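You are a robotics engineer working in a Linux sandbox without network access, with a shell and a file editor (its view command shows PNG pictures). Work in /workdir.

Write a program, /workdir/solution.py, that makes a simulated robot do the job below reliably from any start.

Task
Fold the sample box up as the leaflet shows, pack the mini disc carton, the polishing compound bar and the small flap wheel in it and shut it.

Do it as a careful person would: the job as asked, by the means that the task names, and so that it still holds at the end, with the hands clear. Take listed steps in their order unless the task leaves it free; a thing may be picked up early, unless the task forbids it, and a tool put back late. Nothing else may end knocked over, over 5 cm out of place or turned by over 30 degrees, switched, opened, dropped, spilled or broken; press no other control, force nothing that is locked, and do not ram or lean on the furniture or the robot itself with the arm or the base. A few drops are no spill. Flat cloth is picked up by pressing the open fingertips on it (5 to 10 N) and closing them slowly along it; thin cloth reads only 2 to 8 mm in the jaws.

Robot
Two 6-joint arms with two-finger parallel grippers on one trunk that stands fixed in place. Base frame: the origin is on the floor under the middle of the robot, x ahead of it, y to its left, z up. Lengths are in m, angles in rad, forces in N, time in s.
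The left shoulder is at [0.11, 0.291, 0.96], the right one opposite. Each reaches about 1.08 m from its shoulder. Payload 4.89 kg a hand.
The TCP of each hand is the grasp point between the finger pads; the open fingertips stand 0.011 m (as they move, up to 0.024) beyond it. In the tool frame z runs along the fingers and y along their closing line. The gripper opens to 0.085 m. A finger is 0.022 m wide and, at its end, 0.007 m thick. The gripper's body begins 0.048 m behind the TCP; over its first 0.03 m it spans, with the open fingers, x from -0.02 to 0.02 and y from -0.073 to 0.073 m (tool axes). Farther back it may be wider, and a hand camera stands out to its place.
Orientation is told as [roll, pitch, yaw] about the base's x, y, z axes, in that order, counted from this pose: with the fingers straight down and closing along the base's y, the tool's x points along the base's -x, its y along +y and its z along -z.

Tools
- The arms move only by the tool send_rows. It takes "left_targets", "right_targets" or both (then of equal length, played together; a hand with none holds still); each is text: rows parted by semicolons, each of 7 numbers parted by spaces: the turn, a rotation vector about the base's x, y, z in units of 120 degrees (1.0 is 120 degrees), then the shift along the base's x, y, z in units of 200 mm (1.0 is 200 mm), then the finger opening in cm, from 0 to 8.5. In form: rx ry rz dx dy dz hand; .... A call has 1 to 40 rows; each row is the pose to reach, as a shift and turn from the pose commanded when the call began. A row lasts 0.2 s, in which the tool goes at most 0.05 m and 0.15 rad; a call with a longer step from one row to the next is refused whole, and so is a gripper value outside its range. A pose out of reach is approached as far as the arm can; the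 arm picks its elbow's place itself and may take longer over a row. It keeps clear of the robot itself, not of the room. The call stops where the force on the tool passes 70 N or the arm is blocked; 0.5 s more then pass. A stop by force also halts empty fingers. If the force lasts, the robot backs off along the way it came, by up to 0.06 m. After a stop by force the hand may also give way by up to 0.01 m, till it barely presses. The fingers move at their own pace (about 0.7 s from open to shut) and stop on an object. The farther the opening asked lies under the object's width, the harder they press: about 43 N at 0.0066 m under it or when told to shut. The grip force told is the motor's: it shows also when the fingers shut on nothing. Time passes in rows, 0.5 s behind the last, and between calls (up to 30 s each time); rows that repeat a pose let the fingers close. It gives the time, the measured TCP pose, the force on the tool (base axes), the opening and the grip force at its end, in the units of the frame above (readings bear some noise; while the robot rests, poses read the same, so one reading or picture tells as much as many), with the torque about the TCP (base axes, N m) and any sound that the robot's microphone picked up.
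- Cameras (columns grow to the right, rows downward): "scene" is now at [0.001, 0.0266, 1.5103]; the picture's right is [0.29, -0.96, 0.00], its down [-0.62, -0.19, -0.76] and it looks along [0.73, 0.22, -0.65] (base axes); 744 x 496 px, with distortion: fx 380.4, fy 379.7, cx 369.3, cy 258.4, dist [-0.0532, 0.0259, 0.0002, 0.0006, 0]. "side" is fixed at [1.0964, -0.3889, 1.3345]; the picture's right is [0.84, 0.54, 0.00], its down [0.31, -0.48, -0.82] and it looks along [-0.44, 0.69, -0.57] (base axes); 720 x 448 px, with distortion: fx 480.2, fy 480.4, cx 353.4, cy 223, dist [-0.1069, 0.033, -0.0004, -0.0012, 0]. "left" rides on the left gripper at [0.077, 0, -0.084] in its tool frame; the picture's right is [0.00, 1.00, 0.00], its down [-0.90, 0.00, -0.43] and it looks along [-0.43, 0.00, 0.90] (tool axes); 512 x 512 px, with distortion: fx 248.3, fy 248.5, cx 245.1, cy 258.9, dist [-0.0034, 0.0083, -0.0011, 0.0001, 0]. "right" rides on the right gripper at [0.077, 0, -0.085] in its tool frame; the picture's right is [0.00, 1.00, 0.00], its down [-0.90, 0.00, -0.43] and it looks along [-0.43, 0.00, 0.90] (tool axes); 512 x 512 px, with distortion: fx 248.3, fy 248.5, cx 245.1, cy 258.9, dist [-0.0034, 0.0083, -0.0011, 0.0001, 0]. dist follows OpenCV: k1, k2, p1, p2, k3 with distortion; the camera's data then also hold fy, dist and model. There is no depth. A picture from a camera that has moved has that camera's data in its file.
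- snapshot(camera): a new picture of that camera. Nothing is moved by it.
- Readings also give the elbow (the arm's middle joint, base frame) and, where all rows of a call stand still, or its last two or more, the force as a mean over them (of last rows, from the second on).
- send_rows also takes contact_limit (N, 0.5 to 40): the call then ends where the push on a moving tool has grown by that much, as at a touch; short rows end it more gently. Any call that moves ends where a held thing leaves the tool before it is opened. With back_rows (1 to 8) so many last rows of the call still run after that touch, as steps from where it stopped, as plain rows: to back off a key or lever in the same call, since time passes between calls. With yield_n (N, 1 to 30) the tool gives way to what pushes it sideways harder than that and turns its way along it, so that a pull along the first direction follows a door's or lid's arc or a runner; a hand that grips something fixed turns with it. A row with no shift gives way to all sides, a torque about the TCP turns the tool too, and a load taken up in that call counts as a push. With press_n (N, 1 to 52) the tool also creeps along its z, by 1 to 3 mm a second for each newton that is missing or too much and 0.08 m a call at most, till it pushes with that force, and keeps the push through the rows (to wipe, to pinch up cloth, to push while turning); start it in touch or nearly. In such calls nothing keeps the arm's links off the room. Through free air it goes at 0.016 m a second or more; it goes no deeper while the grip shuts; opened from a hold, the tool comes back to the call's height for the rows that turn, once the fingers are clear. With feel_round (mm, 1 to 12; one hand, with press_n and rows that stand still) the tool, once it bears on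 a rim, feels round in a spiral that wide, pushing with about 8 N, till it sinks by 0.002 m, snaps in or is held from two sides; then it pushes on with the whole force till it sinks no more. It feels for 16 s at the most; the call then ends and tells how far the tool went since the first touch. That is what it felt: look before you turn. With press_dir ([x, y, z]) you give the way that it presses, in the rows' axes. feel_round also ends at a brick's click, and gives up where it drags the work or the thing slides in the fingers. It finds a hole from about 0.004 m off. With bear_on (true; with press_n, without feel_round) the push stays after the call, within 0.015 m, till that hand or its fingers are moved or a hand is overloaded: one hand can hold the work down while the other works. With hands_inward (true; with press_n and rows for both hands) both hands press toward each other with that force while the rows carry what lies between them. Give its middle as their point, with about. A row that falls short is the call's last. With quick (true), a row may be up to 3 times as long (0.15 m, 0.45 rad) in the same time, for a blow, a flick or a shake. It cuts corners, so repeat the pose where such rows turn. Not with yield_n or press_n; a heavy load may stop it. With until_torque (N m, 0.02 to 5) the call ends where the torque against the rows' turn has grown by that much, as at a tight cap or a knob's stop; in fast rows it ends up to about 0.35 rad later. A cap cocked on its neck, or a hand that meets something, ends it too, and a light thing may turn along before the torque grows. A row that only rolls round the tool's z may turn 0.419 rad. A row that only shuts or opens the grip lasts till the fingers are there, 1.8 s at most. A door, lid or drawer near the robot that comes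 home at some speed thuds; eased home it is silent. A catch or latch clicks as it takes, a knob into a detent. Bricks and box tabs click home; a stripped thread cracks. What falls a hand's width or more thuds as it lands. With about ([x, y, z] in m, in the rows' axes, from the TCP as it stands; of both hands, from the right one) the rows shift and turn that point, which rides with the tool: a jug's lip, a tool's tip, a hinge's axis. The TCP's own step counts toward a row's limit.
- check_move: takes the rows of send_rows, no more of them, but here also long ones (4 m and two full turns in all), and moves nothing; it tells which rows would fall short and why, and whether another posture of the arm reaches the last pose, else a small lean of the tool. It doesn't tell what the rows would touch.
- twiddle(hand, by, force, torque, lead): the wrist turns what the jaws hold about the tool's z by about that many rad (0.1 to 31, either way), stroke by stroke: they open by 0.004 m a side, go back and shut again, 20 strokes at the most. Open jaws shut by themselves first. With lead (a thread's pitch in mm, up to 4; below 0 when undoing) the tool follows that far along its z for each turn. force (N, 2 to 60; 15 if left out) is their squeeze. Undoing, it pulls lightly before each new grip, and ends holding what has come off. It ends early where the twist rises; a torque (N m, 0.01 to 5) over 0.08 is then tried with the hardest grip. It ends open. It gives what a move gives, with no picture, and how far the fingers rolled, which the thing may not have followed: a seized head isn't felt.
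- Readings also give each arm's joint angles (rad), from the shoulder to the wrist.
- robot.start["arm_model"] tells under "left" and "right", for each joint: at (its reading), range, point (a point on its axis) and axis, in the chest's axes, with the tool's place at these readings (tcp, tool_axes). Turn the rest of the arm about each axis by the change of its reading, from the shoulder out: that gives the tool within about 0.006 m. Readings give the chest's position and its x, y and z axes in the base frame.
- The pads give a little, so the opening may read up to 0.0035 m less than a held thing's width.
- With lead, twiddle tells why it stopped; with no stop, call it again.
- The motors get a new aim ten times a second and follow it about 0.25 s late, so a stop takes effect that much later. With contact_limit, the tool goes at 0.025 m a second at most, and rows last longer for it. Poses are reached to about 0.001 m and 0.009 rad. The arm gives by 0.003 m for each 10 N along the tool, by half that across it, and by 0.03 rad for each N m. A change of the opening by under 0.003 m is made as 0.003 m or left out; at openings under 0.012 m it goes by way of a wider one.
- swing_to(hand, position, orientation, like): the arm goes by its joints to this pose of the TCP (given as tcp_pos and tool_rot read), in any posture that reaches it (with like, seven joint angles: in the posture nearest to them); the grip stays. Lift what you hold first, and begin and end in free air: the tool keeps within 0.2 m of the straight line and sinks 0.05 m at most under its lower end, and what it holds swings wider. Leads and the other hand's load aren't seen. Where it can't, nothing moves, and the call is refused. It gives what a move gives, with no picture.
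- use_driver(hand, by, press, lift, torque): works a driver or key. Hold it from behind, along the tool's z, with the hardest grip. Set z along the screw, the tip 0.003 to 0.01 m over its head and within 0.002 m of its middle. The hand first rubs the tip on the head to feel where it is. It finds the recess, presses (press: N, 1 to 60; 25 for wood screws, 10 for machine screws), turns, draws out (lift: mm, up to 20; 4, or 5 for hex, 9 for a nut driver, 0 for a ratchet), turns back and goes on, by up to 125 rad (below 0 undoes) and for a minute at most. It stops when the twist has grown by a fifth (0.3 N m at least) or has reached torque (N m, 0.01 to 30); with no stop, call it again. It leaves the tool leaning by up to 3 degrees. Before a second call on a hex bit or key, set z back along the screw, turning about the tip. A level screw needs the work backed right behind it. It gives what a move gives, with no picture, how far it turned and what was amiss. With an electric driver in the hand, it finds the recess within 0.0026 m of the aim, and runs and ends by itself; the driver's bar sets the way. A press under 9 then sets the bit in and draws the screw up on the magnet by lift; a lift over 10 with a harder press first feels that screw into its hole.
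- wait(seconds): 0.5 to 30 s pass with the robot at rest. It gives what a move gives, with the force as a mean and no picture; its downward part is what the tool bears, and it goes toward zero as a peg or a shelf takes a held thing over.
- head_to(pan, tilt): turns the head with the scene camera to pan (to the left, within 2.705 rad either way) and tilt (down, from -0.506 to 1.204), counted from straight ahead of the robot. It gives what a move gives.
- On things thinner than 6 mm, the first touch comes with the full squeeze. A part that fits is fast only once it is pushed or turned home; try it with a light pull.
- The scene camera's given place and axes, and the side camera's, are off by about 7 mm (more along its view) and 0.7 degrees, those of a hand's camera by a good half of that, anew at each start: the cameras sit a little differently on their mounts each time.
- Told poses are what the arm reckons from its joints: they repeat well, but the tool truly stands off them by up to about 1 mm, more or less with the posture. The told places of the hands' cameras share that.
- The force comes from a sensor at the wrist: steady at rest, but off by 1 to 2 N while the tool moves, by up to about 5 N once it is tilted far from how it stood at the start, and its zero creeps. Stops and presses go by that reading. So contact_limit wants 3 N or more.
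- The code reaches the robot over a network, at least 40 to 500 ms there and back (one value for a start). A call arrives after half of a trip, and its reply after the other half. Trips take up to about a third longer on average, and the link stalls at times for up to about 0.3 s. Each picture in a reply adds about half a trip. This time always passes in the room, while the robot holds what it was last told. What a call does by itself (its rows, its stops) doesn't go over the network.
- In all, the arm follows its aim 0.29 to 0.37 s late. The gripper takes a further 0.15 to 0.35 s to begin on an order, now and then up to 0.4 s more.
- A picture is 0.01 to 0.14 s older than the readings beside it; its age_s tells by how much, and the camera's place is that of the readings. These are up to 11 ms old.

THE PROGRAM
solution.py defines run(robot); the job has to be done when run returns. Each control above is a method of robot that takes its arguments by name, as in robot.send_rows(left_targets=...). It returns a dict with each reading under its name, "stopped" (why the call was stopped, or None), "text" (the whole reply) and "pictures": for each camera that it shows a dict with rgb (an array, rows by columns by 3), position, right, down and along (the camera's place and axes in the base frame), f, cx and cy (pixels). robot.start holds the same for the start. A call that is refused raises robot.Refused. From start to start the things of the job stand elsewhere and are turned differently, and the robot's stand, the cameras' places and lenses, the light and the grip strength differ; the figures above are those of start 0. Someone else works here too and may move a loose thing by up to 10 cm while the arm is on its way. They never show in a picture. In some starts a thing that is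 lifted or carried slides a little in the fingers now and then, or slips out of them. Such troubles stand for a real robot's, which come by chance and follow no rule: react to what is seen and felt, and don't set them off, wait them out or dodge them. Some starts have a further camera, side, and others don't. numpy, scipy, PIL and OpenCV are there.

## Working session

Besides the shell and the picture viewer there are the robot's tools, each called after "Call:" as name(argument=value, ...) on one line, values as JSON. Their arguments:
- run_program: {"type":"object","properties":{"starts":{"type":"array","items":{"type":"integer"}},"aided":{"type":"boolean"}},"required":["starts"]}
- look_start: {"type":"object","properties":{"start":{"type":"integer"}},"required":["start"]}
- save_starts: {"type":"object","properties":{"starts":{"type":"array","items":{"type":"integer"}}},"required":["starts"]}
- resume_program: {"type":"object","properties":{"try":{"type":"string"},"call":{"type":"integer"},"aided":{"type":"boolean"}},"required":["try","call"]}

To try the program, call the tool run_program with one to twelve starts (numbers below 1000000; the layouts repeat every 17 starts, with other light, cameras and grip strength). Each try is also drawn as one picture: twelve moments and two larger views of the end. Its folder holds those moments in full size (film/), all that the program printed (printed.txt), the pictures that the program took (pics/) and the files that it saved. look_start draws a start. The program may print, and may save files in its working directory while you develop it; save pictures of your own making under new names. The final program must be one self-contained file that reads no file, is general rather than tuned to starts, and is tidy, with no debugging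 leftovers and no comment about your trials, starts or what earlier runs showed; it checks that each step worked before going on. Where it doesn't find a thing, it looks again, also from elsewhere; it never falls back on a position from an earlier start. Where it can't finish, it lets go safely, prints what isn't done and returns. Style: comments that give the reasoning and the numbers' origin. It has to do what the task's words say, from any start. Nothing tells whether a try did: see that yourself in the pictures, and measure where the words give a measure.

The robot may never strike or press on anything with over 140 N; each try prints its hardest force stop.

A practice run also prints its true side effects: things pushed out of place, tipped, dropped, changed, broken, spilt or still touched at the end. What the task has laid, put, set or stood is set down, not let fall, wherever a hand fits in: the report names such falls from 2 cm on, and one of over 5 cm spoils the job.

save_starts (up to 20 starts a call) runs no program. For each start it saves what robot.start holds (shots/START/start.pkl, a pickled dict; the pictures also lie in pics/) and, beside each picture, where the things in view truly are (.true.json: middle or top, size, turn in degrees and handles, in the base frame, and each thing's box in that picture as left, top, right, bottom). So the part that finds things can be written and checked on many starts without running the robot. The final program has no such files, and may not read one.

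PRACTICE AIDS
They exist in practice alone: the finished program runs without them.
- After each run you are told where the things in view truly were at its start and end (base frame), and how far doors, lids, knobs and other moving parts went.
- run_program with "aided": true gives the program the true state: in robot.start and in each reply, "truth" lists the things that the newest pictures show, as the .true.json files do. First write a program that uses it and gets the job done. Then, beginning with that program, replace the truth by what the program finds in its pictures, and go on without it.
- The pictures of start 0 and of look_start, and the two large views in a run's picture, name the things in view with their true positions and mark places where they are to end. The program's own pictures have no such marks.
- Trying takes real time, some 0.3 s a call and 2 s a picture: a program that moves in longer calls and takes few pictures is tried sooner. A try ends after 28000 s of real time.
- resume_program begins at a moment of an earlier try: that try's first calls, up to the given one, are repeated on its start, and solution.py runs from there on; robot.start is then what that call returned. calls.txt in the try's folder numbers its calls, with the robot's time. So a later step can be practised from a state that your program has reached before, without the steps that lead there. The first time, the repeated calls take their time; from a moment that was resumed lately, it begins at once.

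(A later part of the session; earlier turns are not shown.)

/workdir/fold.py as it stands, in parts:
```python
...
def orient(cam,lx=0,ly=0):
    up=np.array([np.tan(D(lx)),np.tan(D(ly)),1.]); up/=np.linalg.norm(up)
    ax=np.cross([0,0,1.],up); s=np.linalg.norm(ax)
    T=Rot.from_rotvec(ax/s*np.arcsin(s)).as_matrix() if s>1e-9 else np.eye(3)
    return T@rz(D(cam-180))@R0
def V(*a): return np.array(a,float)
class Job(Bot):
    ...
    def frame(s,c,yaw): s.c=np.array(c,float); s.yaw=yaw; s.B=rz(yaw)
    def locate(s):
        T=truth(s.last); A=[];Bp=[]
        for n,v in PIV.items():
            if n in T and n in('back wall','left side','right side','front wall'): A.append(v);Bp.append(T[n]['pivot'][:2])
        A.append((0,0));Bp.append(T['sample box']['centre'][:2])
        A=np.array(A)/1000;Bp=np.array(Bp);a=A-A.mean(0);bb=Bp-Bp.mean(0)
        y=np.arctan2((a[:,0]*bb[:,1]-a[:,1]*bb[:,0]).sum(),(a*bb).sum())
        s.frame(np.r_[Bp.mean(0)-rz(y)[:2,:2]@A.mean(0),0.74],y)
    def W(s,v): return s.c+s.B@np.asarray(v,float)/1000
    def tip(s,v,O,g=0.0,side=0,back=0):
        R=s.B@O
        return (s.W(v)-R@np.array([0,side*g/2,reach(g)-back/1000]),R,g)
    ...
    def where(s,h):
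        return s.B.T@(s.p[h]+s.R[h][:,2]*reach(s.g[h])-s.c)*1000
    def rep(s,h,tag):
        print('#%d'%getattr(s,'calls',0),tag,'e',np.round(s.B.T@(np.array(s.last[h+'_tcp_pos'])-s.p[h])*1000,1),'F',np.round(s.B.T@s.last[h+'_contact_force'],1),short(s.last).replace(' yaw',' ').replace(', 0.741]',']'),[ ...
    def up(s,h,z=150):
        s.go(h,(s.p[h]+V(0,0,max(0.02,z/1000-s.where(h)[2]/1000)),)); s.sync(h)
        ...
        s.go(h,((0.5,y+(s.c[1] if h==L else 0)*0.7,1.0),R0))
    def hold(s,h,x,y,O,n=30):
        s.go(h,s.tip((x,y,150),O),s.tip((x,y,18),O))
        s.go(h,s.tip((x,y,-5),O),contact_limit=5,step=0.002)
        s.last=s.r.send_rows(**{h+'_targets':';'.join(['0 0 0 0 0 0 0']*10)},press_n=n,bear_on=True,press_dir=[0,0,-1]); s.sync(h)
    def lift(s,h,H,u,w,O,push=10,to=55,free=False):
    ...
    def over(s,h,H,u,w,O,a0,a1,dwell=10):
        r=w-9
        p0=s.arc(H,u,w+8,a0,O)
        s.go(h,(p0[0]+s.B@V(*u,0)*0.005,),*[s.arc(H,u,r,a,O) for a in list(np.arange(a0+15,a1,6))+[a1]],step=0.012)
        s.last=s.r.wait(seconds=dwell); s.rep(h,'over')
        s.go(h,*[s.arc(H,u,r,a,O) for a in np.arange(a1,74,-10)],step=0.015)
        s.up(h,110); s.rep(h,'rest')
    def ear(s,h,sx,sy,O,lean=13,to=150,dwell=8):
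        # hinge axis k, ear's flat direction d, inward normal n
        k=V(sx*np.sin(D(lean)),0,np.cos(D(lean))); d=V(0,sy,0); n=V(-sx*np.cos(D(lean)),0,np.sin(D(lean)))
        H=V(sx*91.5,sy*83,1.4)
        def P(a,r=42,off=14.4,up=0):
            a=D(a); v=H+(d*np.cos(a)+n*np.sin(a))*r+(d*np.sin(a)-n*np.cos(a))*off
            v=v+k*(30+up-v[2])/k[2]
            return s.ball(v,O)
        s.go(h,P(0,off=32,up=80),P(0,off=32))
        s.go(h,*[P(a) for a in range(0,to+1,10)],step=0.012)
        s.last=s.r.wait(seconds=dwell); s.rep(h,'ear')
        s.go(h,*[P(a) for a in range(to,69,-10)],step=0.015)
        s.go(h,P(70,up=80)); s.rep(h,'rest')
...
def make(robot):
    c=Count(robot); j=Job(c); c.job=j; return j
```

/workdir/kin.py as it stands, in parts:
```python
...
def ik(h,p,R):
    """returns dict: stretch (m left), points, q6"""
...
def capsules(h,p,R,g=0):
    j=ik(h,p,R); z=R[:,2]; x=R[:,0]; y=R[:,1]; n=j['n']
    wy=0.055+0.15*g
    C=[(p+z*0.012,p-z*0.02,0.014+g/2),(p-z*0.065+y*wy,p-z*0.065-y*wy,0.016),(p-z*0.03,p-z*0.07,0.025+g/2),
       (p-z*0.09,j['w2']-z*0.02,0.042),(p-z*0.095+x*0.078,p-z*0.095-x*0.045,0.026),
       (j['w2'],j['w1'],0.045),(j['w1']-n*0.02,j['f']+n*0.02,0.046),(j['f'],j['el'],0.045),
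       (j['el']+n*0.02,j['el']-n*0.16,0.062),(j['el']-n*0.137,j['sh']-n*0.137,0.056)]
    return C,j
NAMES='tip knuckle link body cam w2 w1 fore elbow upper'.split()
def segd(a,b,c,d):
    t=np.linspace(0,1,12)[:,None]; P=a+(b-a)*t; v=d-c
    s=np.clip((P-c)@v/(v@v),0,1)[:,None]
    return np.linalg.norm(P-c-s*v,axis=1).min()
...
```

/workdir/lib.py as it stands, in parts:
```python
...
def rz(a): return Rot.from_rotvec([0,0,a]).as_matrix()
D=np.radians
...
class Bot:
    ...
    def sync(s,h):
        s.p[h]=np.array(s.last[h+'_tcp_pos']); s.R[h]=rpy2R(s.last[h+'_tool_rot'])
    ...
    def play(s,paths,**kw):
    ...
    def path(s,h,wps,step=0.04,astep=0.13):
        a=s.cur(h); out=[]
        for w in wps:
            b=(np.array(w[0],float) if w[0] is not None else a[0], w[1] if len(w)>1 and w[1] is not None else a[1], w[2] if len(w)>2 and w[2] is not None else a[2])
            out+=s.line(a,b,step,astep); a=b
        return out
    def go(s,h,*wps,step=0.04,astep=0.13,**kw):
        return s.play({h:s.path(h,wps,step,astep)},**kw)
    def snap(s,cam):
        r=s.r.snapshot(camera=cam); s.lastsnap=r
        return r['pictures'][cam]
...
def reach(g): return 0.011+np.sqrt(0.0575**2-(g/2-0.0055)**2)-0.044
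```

View /workdir/v/a.png

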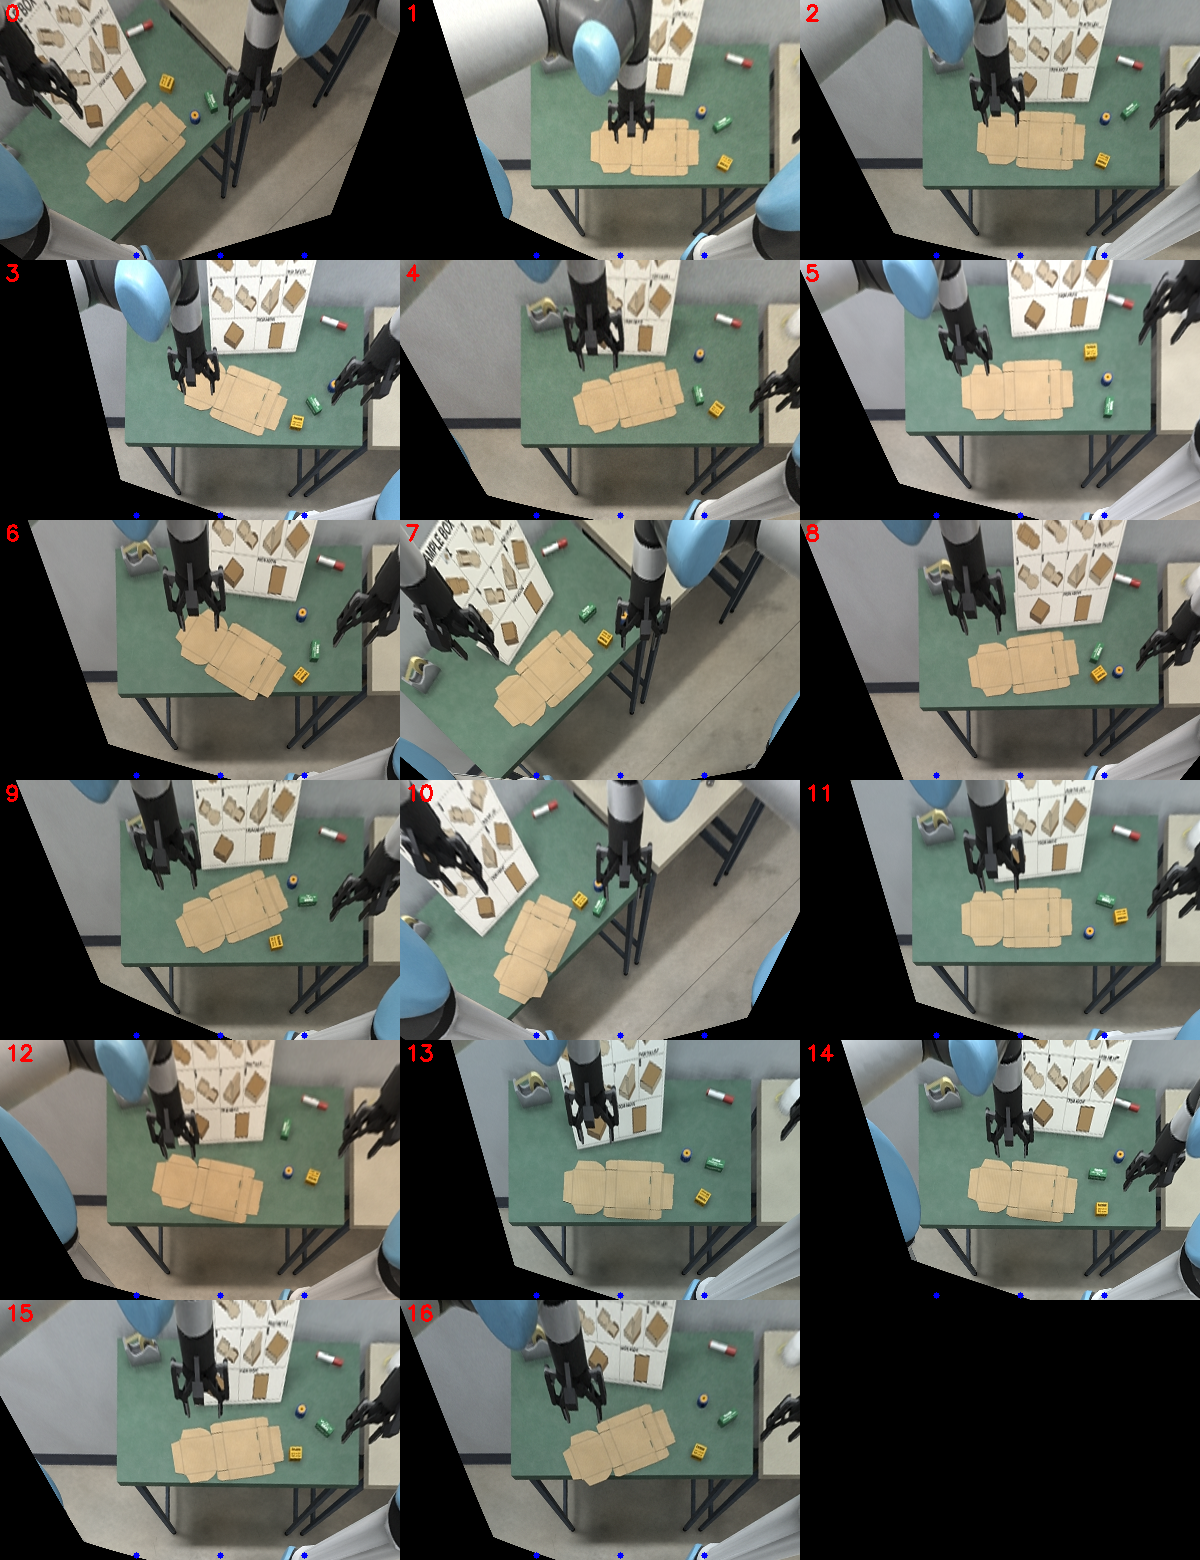

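```bash
cd /workdir
cat > geo.py <<'E'
import numpy as np
from lib import *
import kin
from fold import orient,V
# name: parent, hinge point, outward direction, outline
def rect(x0,x1,y0,y1): return [(x0,y0),(x1,y0),(x1,y1),(x0,y1)]
P={'base':(None,None,None,rect(-91.5,91.5,-86.5,86.5)),
 'front':('base',(0,-86.5),(0,-1),rect(-92.5,92.5,-137.7,-86.5)),
 'top':('front',(0,-137.7),(0,-1),rect(-91,91,-144.3,-137.7)),
 'inner':('top',(0,-144.3),(0,-1),rect(-88,88,-195,-144.3)),
 'back':('base',(0,86.5),(0,1),rect(-91,91,86.5,137.7)),
 'lid':('back',(0,137.7),(0,1),rect(-87,87,137.7,300.5)),
 'flap':('lid',(0,300.5),(0,1),[(-82,300.5),(82,300.5),(70,343),(-70,343)])}
for s,n in((-1,'n'),(1,'f')):
    P[n+'side']=('base',(s*91.5,0),(s,0),rect(s*91.5,s*143,-83,83))
    P[n+'fe']=(n+'side',(0,-83),(0,-1),rect(s*94.5,s*141,-143,-83))
    P[n+'be']=(n+'side',(0,83),(0,1),rect(s*94.5,s*141,83,141))
    P[n+'wing']=('lid',(s*87,0),(s,0),[(s*87,143),(s*115,160),(s*129,190),(s*129,277),(s*87,293)])
def pose(n,A):
    par,h,u,_=P[n]
    if par is None: return np.eye(3),np.zeros(3)
    R,t=pose(par,A); k=np.cross([*u,0],[0,0,1.]); Q=Rot.from_rotvec(k*D(A.get(n,0))).as_matrix(); h=V(*h,1.4)
    return R@Q,R@(h-Q@h)+t
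def outline(n,step=6):
    o=np.array(P[n][3],float); pts=[]
    for a,b in zip(o,np.roll(o,-1,0)):
        k=int(np.ceil(np.linalg.norm(b-a)/step)); pts+=[a+(b-a)*i/k for i in range(k)]
    pts=np.array(pts); c=pts.mean(0)
    pts=np.vstack([pts,c+(pts[::2]-c)*0.66,c+(pts[::4]-c)*0.33])
    return np.c_[pts,np.full(len(pts),1.4)]
OUT={n:outline(n) for n in P}
def cloud(A,skip=()):
    out=[];names=[]
    for n in P:
        if n in skip: continue
        R,t=pose(n,A); out.append(OUT[n]@R.T+t); names+=[n]*len(OUT[n])
    return np.vstack(out),names
def boxes(g):
    # tool frame mm, lo/hi corners; g mm
    e=reach(g/1000)*1000; B=[]
    for s in(-1,1):
        y=sorted([s*g/2,s*(g/2+12.5)]); B.append((-11,y[0],e-42,11,y[1],e-5))
        y=sorted([s*g/2,s*(g/2+25-g*0.02)]); B.append((-14,y[0],e-55,14,y[1],e-42))
    B.append((-19,-(42+g*.39),-48,19,42+g*.39,e-55 if g<30 else -44))
    B.append((-19,-(63+g*.14),-90,19,63+g*.14,-48))
    B.append((-38,-38,-200,38,38,-80))
    B.append((38,-25,-120,97,25,-76))
    B.append((-57,-25,-126,-35,25,-76))
    return np.array(B,float)
BN='f1 k1 f2 k2 link knuck body cam sbox'.split()
def dist(pts,p,R,g):
    """pts, p in mm same frame"""
    q=(pts-p)@R; B=boxes(g)
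    d=np.maximum(B[None,:,:3]-q[:,None],q[:,None]-B[None,:,3:])
    return np.linalg.norm(np.maximum(d,0),axis=2)+np.minimum(d.max(2),0)
def skin(p,R,g):
    B=boxes(g); t=np.array([(a,b,c) for a in(0,.5,1) for b in(0,.25,.5,.75,1) for c in(0,.33,.66,1)])
    return (B[:,None,:3]+t[None]*(B[:,3:]-B[:,:3])[:,None]).reshape(-1,3)@R.T+p
class Lay:
    def __init__(s,c,yaw): s.c=V(*c,0.74); s.B=rz(D(yaw))
    def w(s,p,R): return s.c+s.B@p/1000,s.B@R
LAY={'near':Lay((0.575+.103,0.12),0),'far':Lay((0.65+.103,0.12),0),'hard':Lay(V(0.06,-0.42)+rz(D(45))[:2,:2]@V(0.872+.103,0.22),45)}
def tcp(tip,O,g=0,back=0): return V(*tip)-O[:,2]*(reach(g/1000)*1000-back)
def armclear(lay,a,b):
    (ha,pa,Ra,ga),(hb,pb,Rb,gb)=a,b
    CA,ja=kin.capsules(ha,*lay.w(pa,Ra),ga/1000); CB,jb=kin.capsules(hb,*lay.w(pb,Rb),gb/1000)
    d=min((kin.segd(a,b,c,d)-r1-r2,kin.NAMES[i],kin.NAMES[j]) for i,(a,b,r1) in enumerate(CA) for j,(c,d,r2) in enumerate(CB) if i>4 or j>4 or (i==3 and j==3))
    d1=dist(skin(pa,Ra,ga),pb,Rb,gb).min(); d2=dist(skin(pb,Rb,gb),pa,Ra,ga).min()
    return min((d[0]*1000,d[1]+'/'+d[2]),(min(d1,d2),'hands'))
def check(tag,worker,holder,skip=()):
    """worker: (hand,[(p,R,g,A)...]); holder (hand,p,R,g)"""
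    h,W=worker; res=[]
    cw=min((lambda d,nm:(d.min(),BN[d.min(0).argmin()]+'/'+nm[d.min(1).argmin()]))(dist(c[0],p,R,g),c[1]) for p,R,g,A in W for c in [cloud(A,skip+('base',))])
    ch=min((lambda d,nm:(d.min(),BN[d.min(0).argmin()]+'/'+nm[d.min(1).argmin()]))(dist(c[0][c[0][:,2]>3],*holder[1:]),np.array(c[1])[c[0][:,2]>3]) for p,R,g,A in W for c in [cloud(A)] if (c[0][:,2]>3).any())
    low=min(skin(p,R,g)[240:,2].min() for p,R,g in [w[:3] for w in W]+[holder[1:]])
    s='%s work %.0f %s hold %.0f %s low %.0f'%(tag,*cw,*ch,low)
    for n,lay in LAY.items():
        a=min(armclear(lay,(h,p,R,g),holder) for p,R,g,A in W)
        J=[kin.ik(h,*lay.w(p,R)) for p,R,g,A in W]; j=kin.ik(holder[0],*lay.w(*holder[1:3]))
        s+='\n    %s arms %.0f %s slackW %.0f slackH %.0f q6 %.1f %.1f'%(n,*a,1000*min(k['slack'] for k in J),1000*j['slack'],max(abs(k['q6']) for k in J),abs(j['q6']))
    print(s)
def arcpt(H,u,r,a):
    H=V(*H,1.4);u=V(*u,0); Z=V(0,0,1); a=D(a)
    v=H+(u*np.cos(a)+Z*np.sin(a))*r+(u*np.sin(a)-Z*np.cos(a))*14.4; v[2]=max(v[2],14)
    return v
def foldW(n,H,u,w,O,A,amax):
    W=[(tcp(V(*H,0)+V(*u,0)*(w+12),O),O,0,dict(A))]
    for a in(40,90,120,amax): W.append((tcp(arcpt(H,u,w-9,a),O,0,12.5),O,0,{**A,n:a}))
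    return W
def earW(n,sx,sy,O,A,lean=15):
    k=V(sx*np.sin(D(lean)),0,np.cos(D(lean))); d=V(0,sy,0); nn=V(-sx*np.cos(D(lean)),0,np.sin(D(lean))); H=V(sx*91.5,sy*83,1.4); W=[]
    for a0 in(0,45,90,120,150):
        a=D(a0); v=H+(d*np.cos(a)+nn*np.sin(a))*42+(d*np.sin(a)-nn*np.cos(a))*(14.4 if a0 else 30); v=v+k*(30-v[2])/k[2]
        W.append((tcp(v,O,0,12.5),O,0,{**A,n:a0}))
    return W
def holder(h,x,y,O): return (h,tcp((x,y,5),O),O,0)
E
cat > t1.py <<'E'
from geo import *
print(LAY['hard'].c)
for cam,lx,ly in((150,-20,-25),(120,-20,-25),(180,-15,-30),(270,-22,-10)):
  H=holder('right',10,-10,orient(cam,lx,ly))
  check('nside %d %d %d'%(cam,lx,ly),('left',foldW('nside',(-91.5,45),(-1,0),51.5,orient(90,0,15),{},135)),H,('nside',))
E
python3 t1.py
```

```text
[0.59386562 0.4249926  0.74      ]
nside 150 -20 -25 work 19 k2/nbe hold -0 knuck/nside low 30
    near arms 8 hands slackW 350 slackH 228 q6 1.5 1.0
    far arms 8 hands slackW 277 slackH 166 q6 1.5 1.0
    hard arms 8 hands slackW 527 slackH 14 q6 1.2 0.6
nside 120 -20 -25 work 19 k2/nbe hold -4 knuck/nside low 29
    near arms -9 hands slackW 350 slackH 228 q6 1.5 1.6
    far arms -9 hands slackW 277 slackH 166 q6 1.5 1.5
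    hard arms -9 hands slackW 527 slackH 14 q6 1.2 1.1
nside 180 -15 -30 work 19 k2/nbe hold 6 cam/nside low 27
    near arms 27 hands slackW 350 slackH 224 q6 1.5 0.5
    far arms 27 hands slackW 277 slackH 161 q6 1.5 0.5
    hard arms 27 hands slackW 527 slackH -5 q6 1.2 0.0
nside 270 -22 -10 work 19 k2/nbe hold 3 knuck/nside low 37
    near arms -8 hands slackW 350 slackH 201 q6 1.5 1.0
    far arms -8 hands slackW 277 slackH 144 q6 1.5 1.1
    hard arms -8 hands slackW 527 slackH 17 q6 1.2 1.5
```

```bash
cd /workdir; cat > opt.py <<'E'
from geo import *
import sys
def segs(C): return np.array([c[0] for c in C]),np.array([c[1] for c in C]),np.array([c[2] for c in C])
T=np.linspace(0,1,8)[None,:,None,None]
MASK=np.array([[i>4 or j>4 or (i==3 and j==3) for j in range(10)] for i in range(10)])
def arms(CA,CB):
    a,b,r=segs(CA);c,d,q=segs(CB)
    Pp=a[:,None,None]+(b-a)[:,None,None]*T; v=d-c
    s=np.clip(((Pp-c)*v).sum(-1)/(v*v).sum(-1),0,1)
    return (np.linalg.norm(Pp-c-s[...,None]*v,axis=-1).min(1)-r[:,None]-q)[MASK].min()*1000
CC={}
def cl(A,skip):
    k=(tuple(sorted(A.items())),skip)
    if k not in CC:
        c,n=cloud(A,skip); CC[k]=c[c[:,2]>3][::2] if (c[:,2]>3).sum()>2 else np.array([[0,0,-500.]])
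    return CC[k]
def terms(h,W,Hd,skip):
    t={}
    t['work']=min(dist(cl(A,()),p,R,g)[:,[1,3,4,5,6,7,8]].min()+4 for p,R,g,A in W)
    t['workf']=min(dist(cl(A,skip),p,R,g)[:,[0,2]].min()+6 for p,R,g,A in W)
    t['hold']=min(dist(cl(A,()),*Hd[1:]).min() for p,R,g,A in W)
    sk=skin(*Hd[1:])[::2]
    t['low']=min(skin(p,R,g)[240:,2].min() for p,R,g in [W[0][:3],Hd[1:]])
    t['hands']=min(min(dist(sk,p,R,g).min(),dist(skin(p,R,g)[::2],*Hd[1:]).min()) for p,R,g,A in W)-5
    t['arms']=t['slackW']=t['slackH']=t['q6']=999
    for n,lay in LAY.items():
        CB,jb=kin.capsules(Hd[0],*lay.w(*Hd[1:3]),0)
        t['slackH']=min(t['slackH'],jb['slack']*1000); t['q6']=min(t['q6'],(2.8-abs(jb['q6']))*100+15)
        for p,R,g,A in W[::2]:
            CA,ja=kin.capsules(h,*lay.w(p,R),g/1000)
            t['arms']=min(t['arms'],arms(CA,CB)-10); t['slackW']=min(t['slackW'],ja['slack']*1000); t['q6']=min(t['q6'],(2.8-abs(ja['q6']))*100+15)
    return t
def search(tag,make,lo,hi,n=900,seed=0):
    rng=np.random.default_rng(seed); lo=np.array(lo,float); hi=np.array(hi,float)
    def f(x):
        t=terms(*make(x)); v=np.array(list(t.values())); return -np.log(np.exp(-np.minimum(v,60)/5).sum())*5,t
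    X=[lo+(hi-lo)*rng.random(len(lo)) for _ in range(n//4)]; S=[f(x)[0] for x in X]
    for it in range(n*3//4):
        o=np.argsort(S)[::-1][:12]; a,b,c=rng.choice(o,3,replace=False)
        x=np.clip(X[a]+(X[b]-X[c])*0.6+(hi-lo)*0.04*rng.normal(size=len(lo)),lo,hi); X.append(x); S.append(f(x)[0])
    x=np.round(X[int(np.argmax(S))]); s,t=f(x)
    print(tag,x.astype(int).tolist(),'%.0f'%s,' '.join('%s %.0f'%kv for kv in t.items()),flush=True); return x
S={'nside':75,'fside':75}
E4={**S,'nfe':88,'ffe':88,'nbe':88,'fbe':88}
TRAY={'nside':90,'fside':90,'front':90,'top':90,'inner':90,'nfe':90,'ffe':90,'nbe':88,'fbe':88}
HL=[-60,-65,100,-35,-35]; HH=[60,65,300,15,15]
def H(x,h='right'): return holder(h,x[0],x[1],orient(*x[2:5]))
JOBS={
'nside':(lambda x:('left',foldW('nside',(-91.5,x[1]+x[5]),(-1,0),51.5,orient(90,x[6],x[7]),{},135),H(x),('nside',)),[-60,-40,100,-35,-35,-20,-25,0],[60,40,300,15,15,35,0,25]),
'fside':(lambda x:('left',foldW('fside',(91.5,x[1]+x[5]),(1,0),51.5,orient(90,x[6],x[7]),{'nside':75},135),H(x),('fside',)),[-60,-40,100,-35,-35,-20,0,0],[60,40,300,15,15,35,15,25]),
'ffe':(lambda x:('left',earW('ffe',1,-1,orient(*x[5:8]),S),H(x),('ffe',)),HL+[30,-15,-15],HH+[230,20,20]),
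'nfe':(lambda x:('left',earW('nfe',-1,-1,orient(*x[5:8]),S),H(x),('nfe',)),HL+[30,-15,-15],HH+[230,20,20]),
'nfeR':(lambda x:('right',earW('nfe',-1,-1,orient(*x[5:8]),S),H(x,'left'),('nfe',)),[-60,-65,30,-20,-10,100,-25,-25],[60,65,230,20,30,300,10,10]),
'fbe':(lambda x:('left',earW('fbe',1,1,orient(*x[5:8]),S),H(x),('fbe',)),HL+[30,-15,-15],HH+[230,20,20]),
'nbe':(lambda x:('left',earW('nbe',-1,1,orient(*x[5:8]),S),H(x),('nbe',)),HL+[30,-15,-15],HH+[230,20,20]),
'nwing':(lambda x:('left',foldW('nwing',(-87,x[5]),(-1,0),42,orient(90,x[6],x[7]),TRAY,165),H(x),('nwing',)),[-60,175,100,-35,-35,205,-25,0],[70,240,300,15,15,255,0,25]),
'fwing':(lambda x:('left',foldW('fwing',(87,x[5]),(1,0),42,orient(90,x[6],x[7]),{**TRAY,'nwing':98},165),H(x),('fwing',)),[-60,175,100,-35,-35,205,0,0],[70,240,300,15,15,255,15,25]),
'flap':(lambda x:('left',foldW('flap',(x[5],300.5),(0,1),42.5,orient(180,x[6],x[7]),{**TRAY,'nwing':98,'fwing':98},170),H(x),('flap',)),[-60,185,100,-35,-35,-30,-15,0],[70,240,300,15,15,30,15,20]),
}
if __name__=='__main__':
    for k in sys.argv[1:]: search(k,*JOBS[k])
E
export OMP_NUM_THREADS=1; time (python3 opt.py nside fside ffe nfe nfeR > v/o1.txt & python3 opt.py fbe nbe nwing fwing flap > v/o2.txt; wait); cat v/o1.txt v/o2.txt
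```

```text
nside [60, -40, 298, -35, -23, 34, -2, 23] 5 work 11 workf 70 hold 11 low 20 hands 15 arms 25 slackW 281 slackH 11 q6 96
fside [-35, 35, 182, -24, -3, 9, 2, 1] 15 work 17 workf 34 hold 25 low 46 hands 30 arms 33 slackW 32 slackH 52 q6 151
ffe [-23, 18, 177, -35, -1, 98, -4, 1] 2 work 2 workf 26 hold 15 low 31 hands 37 arms 27 slackW 16 slackH 75 q6 180
nfe [-45, 63, 292, -35, 15, 30, 20, -15] -4 work 4 workf 26 hold -3 low 23 hands 17 arms 7 slackW 59 slackH 59 q6 72
nfeR [-1, 65, 172, 4, 13, 160, -13, -25] 10 work 11 workf 25 hold 54 low 47 hands 57 arms 114 slackW 58 slackH 196 q6 211
fbe [43, -59, 297, -33, -12, 38, 4, 20] 9 work 9 workf 24 hold 35 low 25 hands 64 arms 98 slackW 80 slackH 27 q6 40
nbe [32, -62, 245, -32, -15, 153, -5, 20] 8 work 9 workf 26 hold 27 low 27 hands 55 arms 89 slackW 301 slackH 36 q6 185
nwing [-10, 178, 176, -33, -15, 255, -16, 24] 9 work 15 workf 163 hold 13 low 29 hands 22 arms 50 slackW 359 slackH 16 q6 55
fwing [-12, 191, 174, -35, -20, 245, 12, 6] 13 work 18 workf 134 hold 19 low 24 hands 45 arms 77 slackW 33 slackH 21 q6 123
flap [-12, 191, 176, -35, -19, 18, 1, 14] 13 work 20 workf 58 hold 18 low 25 hands 33 arms 56 slackW 201 slackH 20 q6 215/workdir/kin.py:15: RuntimeWarning: invalid value encountered in arccos
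  b=np.arctan2(zz,u)+np.arccos((A2**2+Lc**2-A3**2)/(2*A2*Lc))

real	0m37.799s
user	1m7.790s
sys	0m0.136s
```

```bash
cd /workdir; sed -i 's/v=v+k\*(30-v\[2\])\/k\[2\]/v=v+k*(38-v[2])\/k[2]/' geo.py; cat > opt2.py <<'E'
from opt import *
LL=[-40,-60,30,-15,-10];LH=[60,60,230,20,30]
J={
'nsideR':(lambda x:('right',foldW('nside',(-91.5,x[1]+x[5]),(-1,0),51.5,orient(270,x[6],x[7]),{},135),H(x,'left'),('nside',)),[-40,-30,30,-15,-10,-15,-20,-20],[60,30,230,20,30,15,0,0]),
'nfeR':(lambda x:('right',earW('nfe',-1,-1,orient(*x[5:8]),S),H(x,'left'),('nfe',)),LL+[100,-25,-25],LH+[300,10,10]),
'nbeR':(lambda x:('right',earW('nbe',-1,1,orient(*x[5:8]),S),H(x,'left'),('nbe',)),LL+[100,-25,-25],LH+[300,10,10]),
'nbe':(lambda x:('left',earW('nbe',-1,1,orient(*x[5:8]),S),H(x),('nbe',)),HL+[30,-15,-15],HH+[230,20,20]),
'ffe':JOBS['ffe'],'fbe':JOBS['fbe'],
'nwingR':(lambda x:('right',foldW('nwing',(-87,x[5]),(-1,0),42,orient(270,x[6],x[7]),TRAY,165),H(x,'left'),('nwing',)),[-30,190,30,-15,-10,205,-25,-25],[70,260,230,20,30,235,0,0]),
'fside':JOBS['fside']}
for k in sys.argv[1:]: search(k,*J[k],n=1500)
E
export OMP_NUM_THREADS=1; (python3 opt2.py nsideR nfeR nbeR nbe > v/o1.txt & python3 opt2.py ffe fbe nwingR fside > v/o2.txt; wait) 2>/dev/null; cat v/o1.txt v/o2.txt
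```

```text
nsideR [59, 0, 45, 17, 18, 14, -20, 0] 18 work 19 workf 64 hold 87 low 37 hands 65 arms 69 slackW 72 slackH 67 q6 65
nfeR [-12, 46, 77, 6, 16, 185, -8, -25] 17 work 17 workf 28 hold 46 low 51 hands 54 arms 98 slackW 40 slackH 196 q6 121
nbeR [29, 9, 30, 13, 10, 177, -19, 2] 9 work 10 workf 26 hold 24 low 51 hands 34 arms 25 slackW 26 slackH 104 q6 45
nbe [32, -61, 272, -31, -10, 155, -8, 20] 15 work 16 workf 26 hold 30 low 28 hands 39 arms 81 slackW 314 slackH 32 q6 137
ffe [-28, 14, 184, -35, -3, 106, -10, -4] 6 work 8 workf 24 hold 14 low 31 hands 26 arms 27 slackW 26 slackH 83 q6 196
fbe [23, -55, 269, -27, -13, 180, 10, 20] 15 work 16 workf 28 hold 29 low 30 hands 71 arms 108 slackW 50 slackH 29 q6 142
nwingR [62, 191, 228, 15, -10, 205, -25, -20] 16 work 17 workf 106 hold 46 low 25 hands 49 arms 33 slackW 30 slackH 84 q6 168
fside [-48, 1, 184, -14, -23, 35, 1, 0] 15 work 17 workf 42 hold 24 low 34 hands 36 arms 64 slackW 33 slackH 49 q6 153
```

```bash
cd /workdir; cat > opt2.py <<'E'
from opt import *
def show(tag,h,W,Hd,skip):
    print(tag,' '.join('%s %.0f'%kv for kv in terms(h,W,Hd,skip).items()))
HL_=holder('left',35,20,orient(90,12,18))
show('nside','right',foldW('nside',(-91.5,10),(-1,0),51.5,orient(270,-15,0),{},135),HL_,('nside',))
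show('nfe','right',earW('nfe',-1,-1,orient(185,-12,-18),{'nside':75}),HL_,('nfe',))
for Hd in ((-30,-5,185,-22,-15),(-35,0,185,-18,-22),(-20,-10,185,-25,-15)):
  show('fside','left',foldW('fside',(91.5,15),(1,0),51.5,orient(90,0,8),{'nside':75},135),H(Hd),('fside',))
for Hd in ((-20,-165,185,-25,-15),(-40,-165,185,-22,-18)):
  for w in ((106,-5,0),(106,-5,10),(150,-5,5),(90,0,10)):
    show('ffe %s'%(w,),'left',earW('ffe',1,-1,orient(*w),S),H(Hd),('ffe',))
  show('fbe','left',earW('fbe',1,1,orient(180,0,15),S),H(Hd),('fbe',))
  show('nbe','left',earW('nbe',-1,1,orient(160,-5,15),S),H(Hd),('nbe',))
search('ffe',JOBS['ffe'][0],[-70,-180,150,-35,-35,30,-15,-15],[60,-100,300,0,0,230,20,20],n=1200)
E
export OMP_NUM_THREADS=1; python3 opt2.py 2>/dev/null
```

```text
nside work 18 workf 68 hold 59 low 42 hands 16 arms 44 slackW 54 slackH 119 q6 143
nfe work 15 workf 29 hold 93 low 42 hands 67 arms 108 slackW 57 slackH 119 q6 143
fside work 15 workf 60 hold 20 low 38 hands 23 arms 56 slackW 42 slackH 58 q6 151
fside work 15 workf 60 hold 19 low 34 hands 23 arms 66 slackW 42 slackH 50 q6 151
fside work 15 workf 60 hold 13 low 37 hands 21 arms 62 slackW 42 slackH 59 q6 151
ffe (106, -5, 0) work 7 workf 24 hold 37 low 37 hands 27 arms 59 slackW 15 slackH 74 q6 194
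ffe (106, -5, 10) work 4 workf 25 hold 37 low 37 hands 33 arms 71 slackW 35 slackH 74 q6 190
ffe (150, -5, 5) work 5 workf 23 hold 37 low 37 hands 28 arms 65 slackW 25 slackH 74 q6 268
ffe (90, 0, 10) work 5 workf 25 hold 37 low 37 hands 40 arms 77 slackW 15 slackH 74 q6 161
fbe work 13 workf 28 hold 37 low 37 hands 158 arms 211 slackW 92 slackH 74 q6 268
nbe work 14 workf 27 hold 37 low 37 hands 127 arms 180 slackW 297 slackH 74 q6 256
ffe (106, -5, 0) work 7 workf 24 hold 23 low 36 hands 38 arms 74 slackW 15 slackH 82 q6 194
ffe (106, -5, 10) work 4 workf 25 hold 23 low 36 hands 47 arms 85 slackW 35 slackH 82 q6 190
ffe (150, -5, 5) work 5 workf 23 hold 23 low 36 hands 41 arms 79 slackW 25 slackH 82 q6 268
ffe (90, 0, 10) work 5 workf 25 hold 23 low 36 hands 55 arms 91 slackW 15 slackH 82 q6 161
fbe work 13 workf 28 hold 23 low 36 hands 171 arms 222 slackW 92 slackH 82 q6 268
nbe work 14 workf 27 hold 23 low 36 hands 131 arms 186 slackW 297 slackH 82 q6 256
ffe [-54, -174, 262, -10, -29, 108, -9, -4] 8 work 8 workf 24 hold 36 low 40 hands 40 arms 78 slackW 22 slackH 43 q6 129
```

```bash
cd /workdir; cat > solution.py <<'E'
import sys; sys.path.insert(0,'/workdir')
from fold import *
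def run(robot):
    j=make(robot); j.snap('side'); j.last=j.lastsnap; j.locate(); j.rep(L,'start')
    def press(h,x,y,O,g,n):
        j.go(h,j.tip((x,y,80),O,g),j.tip((x,y,10),O,g))
        j.go(h,j.tip((x,y,-3),O,g),contact_limit=4,step=0.001)
        z=j.where(h)[2]-(n-4)*0.3
        j.go(h,j.tip((x,y,z),O,g)); j.rep(h,'press'); return z
    for g,n,y in((0.085,20,112),(0.0,20,112),(0.0,8,0)):
        O=orient(180) if g==0 else orient(90)
        z=press(L,0,y,O,g,n)
        j.frame(j.c+V(0,0.03,0),j.yaw); j.go(L,j.tip((0,y,z),O,g),step=0.005); j.rep(L,'y+30')
        j.frame(j.c+V(0.02,0,0),j.yaw); j.go(L,j.tip((0,y,z),O,g),step=0.02); j.rep(L,'x+20')
        if g: j.go(L,(None,rz(D(10))@j.R[L]),astep=0.03); j.rep(L,'turn10')
        j.up(L,60); j.locate()
    j.snap('side')
E
```

```text
(no output)
```

Call:
run_program(starts=[13], aided=true)

```text
start 13: the program crashed; ended at 0 s after 1 calls; force stops 0; side effects: none; picture: runs/012_start13/film.png
truly, at the start (base frame, m): sample box middle [0.73, -0.069, 0.741], turned -3.0 degrees; mini disc carton middle [0.683, -0.404, 0.75], turned 58.0 degrees; sample box inside top [0.73, -0.067, 0.743], turned -3.0 degrees; polishing compound bar middle [0.845, -0.463, 0.75], turned -105.0 degrees; small flap wheel middle [0.89, -0.325, 0.75], turned -159.0 degrees; sample box left back ear middle [0.619, 0.048, 0.741], turned to 0.0 degrees (shut 90.0, open 0.0); sample box left lid wing middle [0.635, 0.159, 0.741], turned to 0.0 degrees (shut 90.0, open 0.0); sample box back wall middle [0.736, 0.043, 0.741], turned to -0.0 degrees (shut 90.0, open 0.0); sample box lid middle [0.741, 0.15, 0.741], turned to 0.0 degrees (shut 90.0, open 0.0); sample box left side middle [0.613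, -0.063, 0.741], turned to 0.0 degrees (shut 90.0, open 0.0); sample box right back ear middle [0.853, 0.037, 0.741], turned to 0.0 degrees (shut 90.0, open 0.0); sample box lid flap middle [0.747, 0.252, 0.741], turned to 0.0 degrees (shut 90.0, open 0.0); sample box right lid wing middle [0.848, 0.148, 0.741], turned to 0.0 degrees (shut 90.0, open 0.0); sample box left front ear middle [0.608, -0.176, 0.741], turned to -0.0 degrees (shut 90.0, open 0.0); sample box right side middle [0.847, -0.075, 0.741], turned to 0.0 degrees (shut 90.0, open 0.0); sample box front wall middle [0.725, -0.181, 0.741], turned to -0.0 degrees (shut 90.0, open 0.0)
truly, at the end (base frame, m): sample box middle [0.73, -0.069, 0.741], turned -3.0 degrees; mini disc carton middle [0.683, -0.404, 0.75], turned 58.0 degrees; sample box inside top [0.73, -0.067, 0.743], turned -3.0 degrees; polishing compound bar middle [0.845, -0.463, 0.75], turned -105.0 degrees; small flap wheel middle [0.89, -0.325, 0.75], turned -159.0 degrees; sample box left back ear middle [0.619, 0.048, 0.741], turned to 0.0 degrees (shut 90.0, open 0.0); sample box back wall middle [0.736, 0.043, 0.741], turned to -0.0 degrees (shut 90.0, open 0.0); sample box left lid wing middle [0.635, 0.159, 0.741], turned to 0.0 degrees (shut 90.0, open 0.0); sample box left side middle [0.613, -0.063, 0.741], turned to 0.0 degrees (shut 90.0, open 0.0); sample box lid middle [0.741, 0.15, 0.741], turned to 0.0 degrees (shut 90.0, open 0.0); sample box right back ear middle [0.853, 0.037, 0.741], turned to 0.0 degrees (shut 90.0, open 0.0); sample box lid flap middle [0.747, 0.252, 0.741], turned to 0.0 degrees (shut 90.0, open 0.0); sample box right lid wing middle [0.848, 0.148, 0.741], turned to 0.0 degrees (shut 90.0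, open 0.0); sample box left front ear middle [0.608, -0.176, 0.741], turned to -0.0 degrees (shut 90.0, open 0.0); sample box right side middle [0.847, -0.075, 0.741], turned to 0.0 degrees (shut 90.0, open 0.0); sample box front wall middle [0.725, -0.181, 0.741], turned to -0.0 degrees (shut 90.0, open 0.0)
truly, parts that move: sample box left back ear turns from 90 (shut) to 0 (open) degrees: 0 at the start, 0 to 0 on the way, 0 at the end; sample box left lid wing turns from 90 (shut) to 0 (open) degrees: 0 at the start, 0 to 0 on the way, 0 at the end; sample box back wall turns from 90 (shut) to 0 (open) degrees: -0 at the start, -0 to -0 on the way, -0 at the end; sample box lid turns from 90 (shut) to 0 (open) degrees: 0 at the start, 0 to 0 on the way, 0 at the end; sample box left side turns from 90 (shut) to 0 (open) degrees: 0 at the start, 0 to 0 on the way, 0 at the end; sample box right back ear turns from 90 (shut) to 0 (open) degrees: 0 at the start, 0 to 0 on the way, 0 at the end; sample box lid flap turns from 90 (shut) to 0 (open) degrees: 0 at the start, 0 to 0 on the way, 0 at the end; sample box right lid wing turns from 90 (shut) to 0 (open) degrees: 0 at the start, 0 to 0 on the way, 0 at the end
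Traceback (most recent call last):
  File "solution.py", line 4, in run
    j=make(robot); j.snap('side'); j.last=j.lastsnap; j.locate(); j.rep(L,'start')
                                                                  ~~~~~^^^^^^^^^^^
  File "/workdir/fold.py", line 31, in rep
    print('#%d'%getattr(s,'calls',0),tag,'e',np.round(s.B.T@(np.array(s.last[h+'_tcp_pos'])-s.p[h])*1000,1),'F',np.round(s.B.T@s.last[h+'_contact_force'],1),short(s.last).replace(' yaw',' ').replace(', 0.741]',']'),[l for l in s.last['text'].split('\n') if 'sound' in l or 'heard' in l or 'click' in l] or '')
                                                                      ~~~~~~^^^^^^^^^^^^^^
KeyError: 'left_tcp_pos'
```

```bash
cd /workdir; python3 - <<'E'
s=open('fold.py').read()
s=s.replace("    def W(s,v):","    def look(s,cam='side'):\n        s.snap(cam); s.last={**s.last,'truth':s.lastsnap['truth']}; s.locate()\n    def W(s,v):")
open('fold.py','w').write(s)
s=open('solution.py').read()
s=s.replace("j.snap('side'); j.last=j.lastsnap; j.locate();","j.look();")
open('solution.py','w').write(s)
E
```

```text
(no output)
```

Call:
run_program(starts=[13], aided=true)

```text
start 13: the program ran to its end; ended at 37 s after 21 calls; force stops 0; side effects: none; picture: runs/013_start13/film.png
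truly, at the start (base frame, m): sample box middle [0.73, -0.069, 0.741], turned -3.0 degrees; mini disc carton middle [0.683, -0.404, 0.75], turned 58.0 degrees; sample box inside top [0.73, -0.067, 0.743], turned -3.0 degrees; polishing compound bar middle [0.845, -0.463, 0.75], turned -105.0 degrees; small flap wheel middle [0.89, -0.325, 0.75], turned -159.0 degrees; sample box left back ear middle [0.619, 0.048, 0.741], turned to 0.0 degrees (shut 90.0, open 0.0); sample box left lid wing middle [0.635, 0.159, 0.741], turned to 0.0 degrees (shut 90.0, open 0.0); sample box back wall middle [0.736, 0.043, 0.741], turned to -0.0 degrees (shut 90.0, open 0.0); sample box lid middle [0.741, 0.15, 0.741], turned to 0.0 degrees (shut 90.0, open 0.0); sample box left side middle [0.613, -0.063, 0.741], turned to 0.0 degrees (shut 90.0, open 0.0); sample box right back ear middle [0.853, 0.037, 0.741], turned to 0.0 degrees (shut 90.0, open 0.0); sample box lid flap middle [0.747, 0.252, 0.741], turned to 0.0 degrees (shut 90.0, open 0.0); sample box right lid wing middle [0.848, 0.148, 0.741], turned to 0.0 degrees (shut 90.0, open 0.0); sample box left front ear middle [0.608, -0.176, 0.741], turned to -0.0 degrees (shut 90.0, open 0.0); sample box right side middle [0.847, -0.075, 0.741], turned to 0.0 degrees (shut 90.0, open 0.0); sample box front wall middle [0.725, -0.181, 0.741], turned to -0.0 degrees (shut 90.0, open 0.0)
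truly, at the end (base frame, m): sample box middle [0.771, -0.006, 0.741], turned -3.0 degrees; mini disc carton middle [0.683, -0.404, 0.75], turned 58.0 degrees; sample box inside top [0.771, -0.004, 0.743], turned -3.0 degrees; polishing compound bar middle [0.845, -0.463, 0.75], turned -105.0 degrees; small flap wheel middle [0.89, -0.325, 0.75], turned -159.0 degrees; sample box back wall middle [0.776, 0.107, 0.742], turned to 0.0 degrees (shut 90.0, open 0.0); sample box right side middle [0.888, -0.011, 0.742], turned to 0.2 degrees (shut 90.0, open 0.0); sample box front wall middle [0.766, -0.118, 0.742], turned to 0.0 degrees (shut 90.0, open 0.0); sample box left side middle [0.654, 0.0, 0.742], turned to 0.3 degrees (shut 90.0, open 0.0); sample box right back ear middle [0.893, 0.101, 0.742], turned to 0.2 degrees (shut 90.0, open 0.0); sample box wall top middle [0.765, -0.147, 0.742], turned to 0.0 degrees (shut 90.0, open 0.0); sample box left back ear middle [0.659, 0.111, 0.742], turned to 0.2 degrees (shut 90.0, open 0.0); sample box right front ear middle [0.883, -0.123, 0.742], turned to -0.0 degrees (shut 90.0, open 0.0); sample box left front ear middle [0.649, -0.113, 0.742], turned to -0.0 degrees (shut 90.0, open 0.0); sample box inner wall middle [0.764, -0.175, 0.742], turned to -0.0 degrees (shut 90.0, open 0.0); sample box lid middle [0.781, 0.214, 0.742], turned to -0.0 degrees (shut 90.0, open 0.0)
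truly, parts that move: sample box left back ear turns from 90 (shut) to 0 (open) degrees: 0 at the start, 0 to 0.2 on the way, 0.2 at the end; sample box left lid wing turns from 90 (shut) to 0 (open) degrees: 0 at the start, 0 to 0.2 on the way, 0.2 at the end; sample box back wall turns from 90 (shut) to 0 (open) degrees: -0 at the start, -0 to -0 on the way, 0 at the end; sample box lid turns from 90 (shut) to 0 (open) degrees: 0 at the start, 0 to 0 on the way, -0 at the end; sample box left side turns from 90 (shut) to 0 (open) degrees: 0 at the start, 0 to 0.3 on the way, 0.3 at the end; sample box right back ear turns from 90 (shut) to 0 (open) degrees: 0 at the start, 0 to 0.2 on the way, 0.2 at the end; sample box lid flap turns from 90 (shut) to 0 (open) degrees: 0 at the start, 0 to 0 on the way, -0 at the end; sample box right lid wing turns from 90 (shut) to 0 (open) degrees: 0 at the start, 0 to 0.3 on the way, 0.3 at the end
#1 start e [0. 0. 0.] F [0. 0. 0.] [0.73, -0.069]  -3.0 tilt 0  
#4 press e [0.1 0.1 4.5] F [-2.2  0.7 10.4] [0.73, -0.069]  -3.0 tilt 0  
#5 y+30 e [ 0.8 -2.   4.2] F [ 0.8 -4.4  8.7] [0.732, -0.043]  -3.0 tilt 0  
#6 x+20 e [-0.9 -1.4  4.2] F [-4.9 -0.3  9.6] [0.746, -0.042]  -3.0 tilt 0  
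#7 turn10 e [ 0.8 -0.8  4. ] F [-0.5  0.1  9.8] [0.749, -0.043]  -2.0 tilt 0  
#11 press e [-0.3 -0.4  4.5] F [-3.2 -1.2 10.4] [0.749, -0.043]  -2.0 tilt 0  
#12 y+30 e [ 0.6 -1.6  4.6] F [ 0.3 -4.4  9.4] [0.75, -0.021]  -2.0 tilt 0  
#13 x+20 e [-0.8 -0.3  4.4] F [-4.8 -0.6 10.9] [0.763, -0.02]  -3.0 tilt 0  
#17 press e [ 0.2 -0.1  1.2] F [-0.4  0.2  3.3] [0.763, -0.02]  -3.0 tilt 0  
#18 y+30 e [ 0.4 -0.6  1. ] F [-0.2 -1.8  2.6] [0.764, -0.005]  -3.0 tilt 0  
#19 x+20 e [-0.  -0.   0.8] F [-2.6 -0.5  5.3] [0.771, -0.006]  -3.0 tilt 0
```

```bash
cd /workdir; python3 - <<'E'
s=open('fold.py').read()
s=s.replace("    def hold(s,h,x,y,O,n=30):","""    def standby(s,*hands):
        for h in hands:
            if s.where(h)[2]<140: s.up(h)
        s.play({h:s.path(h,[s.tip((-20,270,200),orient(135,0,10)) if h==L else s.tip((-110,-250,200),orient(210,-15,-10))]) for h in hands})
    def touch(s,h,x,y,O):
        s.go(h,s.tip((x,y,150),O),s.tip((x,y,18),O))
        s.go(h,s.tip((x,y,-5),O),contact_limit=5,step=0.002)
    def drag(s,c,yaw):
        G={L:(0,250,orient(150,0,10)),Rr:(-30,-115,orient(210,-15,-10))}
        for h in G: s.touch(h,*G[h])
        s.last=s.r.send_rows(**{h+'_targets':';'.join(['0 0 0 0 0 0 0']*5) for h in G},press_n=15,press_dir=[0,0,-1])
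        for h in G: s.sync(h); s.rep(h,'press')
        a={h:s.where(h) for h in G}; c0,y0=s.c.copy(),s.yaw; P={h:[] for h in G}
        n=int(max(np.linalg.norm(c-c0)/0.012,abs(yaw-y0)/0.03))+1
        for k in range(1,n+1):
            s.frame(c0+(c-c0)*k/n,y0+(yaw-y0)*k/n)
            for h in G: P[h].append(s.tip(a[h],G[h][2]))
        s.play(P,press_n=15,press_dir=[0,0,-1])
        for h in G: s.sync(h); s.rep(h,'drag')
        s.play({h:s.path(h,[(s.p[h]+V(0,0,0.1),)]) for h in G})
    def hold(s,h,x,y,O,n=30):""")
s=s.replace("v=v+k*(30+up-v[2])/k[2]","v=v+k*(38+up-v[2])/k[2]").replace("lean=13,","lean=15,")
open('fold.py','w').write(s)
E
cat > stages.py <<'E'
from fold import *
def place(j,edge):
    for k in range(3):
        c=V(edge+0.103,0.12,0.74)
        if np.linalg.norm(c-j.c)<0.012 and abs(j.yaw)<D(3): break
        j.drag(c+(c-j.c)*0.1,-j.yaw*0.1); j.locate()
    j.standby(L,Rr); j.look()
def sides(j):
    j.hold(L,38,15,orient(90,14,16)); j.locate()
    j.lift(Rr,(-91.5,10),(-1,0),51.5,orient(270,-15,0),free=True)
    j.over(Rr,(-91.5,10),(-1,0),51.5,orient(270,-15,0),15,136)
    j.standby(Rr); j.standby(L); j.look()
    j.hold(Rr,-30,-5,orient(185,-22,-15)); j.locate()
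    j.lift(L,(91.5,10),(1,0),51.5,orient(90,0,8))
    j.over(L,(91.5,10),(1,0),51.5,orient(90,0,8),15,136)
    j.standby(L); j.standby(Rr); j.look()
def ears(j):
    j.hold(Rr,-30,-165,orient(185,-24,-16),15); j.locate()
    j.ear(L,1,-1,orient(106,-5,5)); j.up(L)
    j.ear(L,1,1,orient(180,0,12)); j.up(L)
    j.ear(L,-1,1,orient(160,-5,12))
    j.standby(L); j.standby(Rr); j.look()
    j.hold(L,0,50,orient(150,0,18)); j.locate()
    j.ear(Rr,-1,-1,orient(185,-12,-15)); j.up(Rr)
def front(j):
    j.locate()
    j.lift(Rr,(0,-86.5),(0,-1),107.5,orient(180,-18,0),push=7,to=50)
    j.snap('side')
E
cat > solution.py <<'E'
import sys; sys.path.insert(0,'/workdir')
from stages import *
def run(robot):
    j=make(robot); j.look()
    place(j,0.578); sides(j); ears(j); front(j)
E
```

```text
(no output)
```

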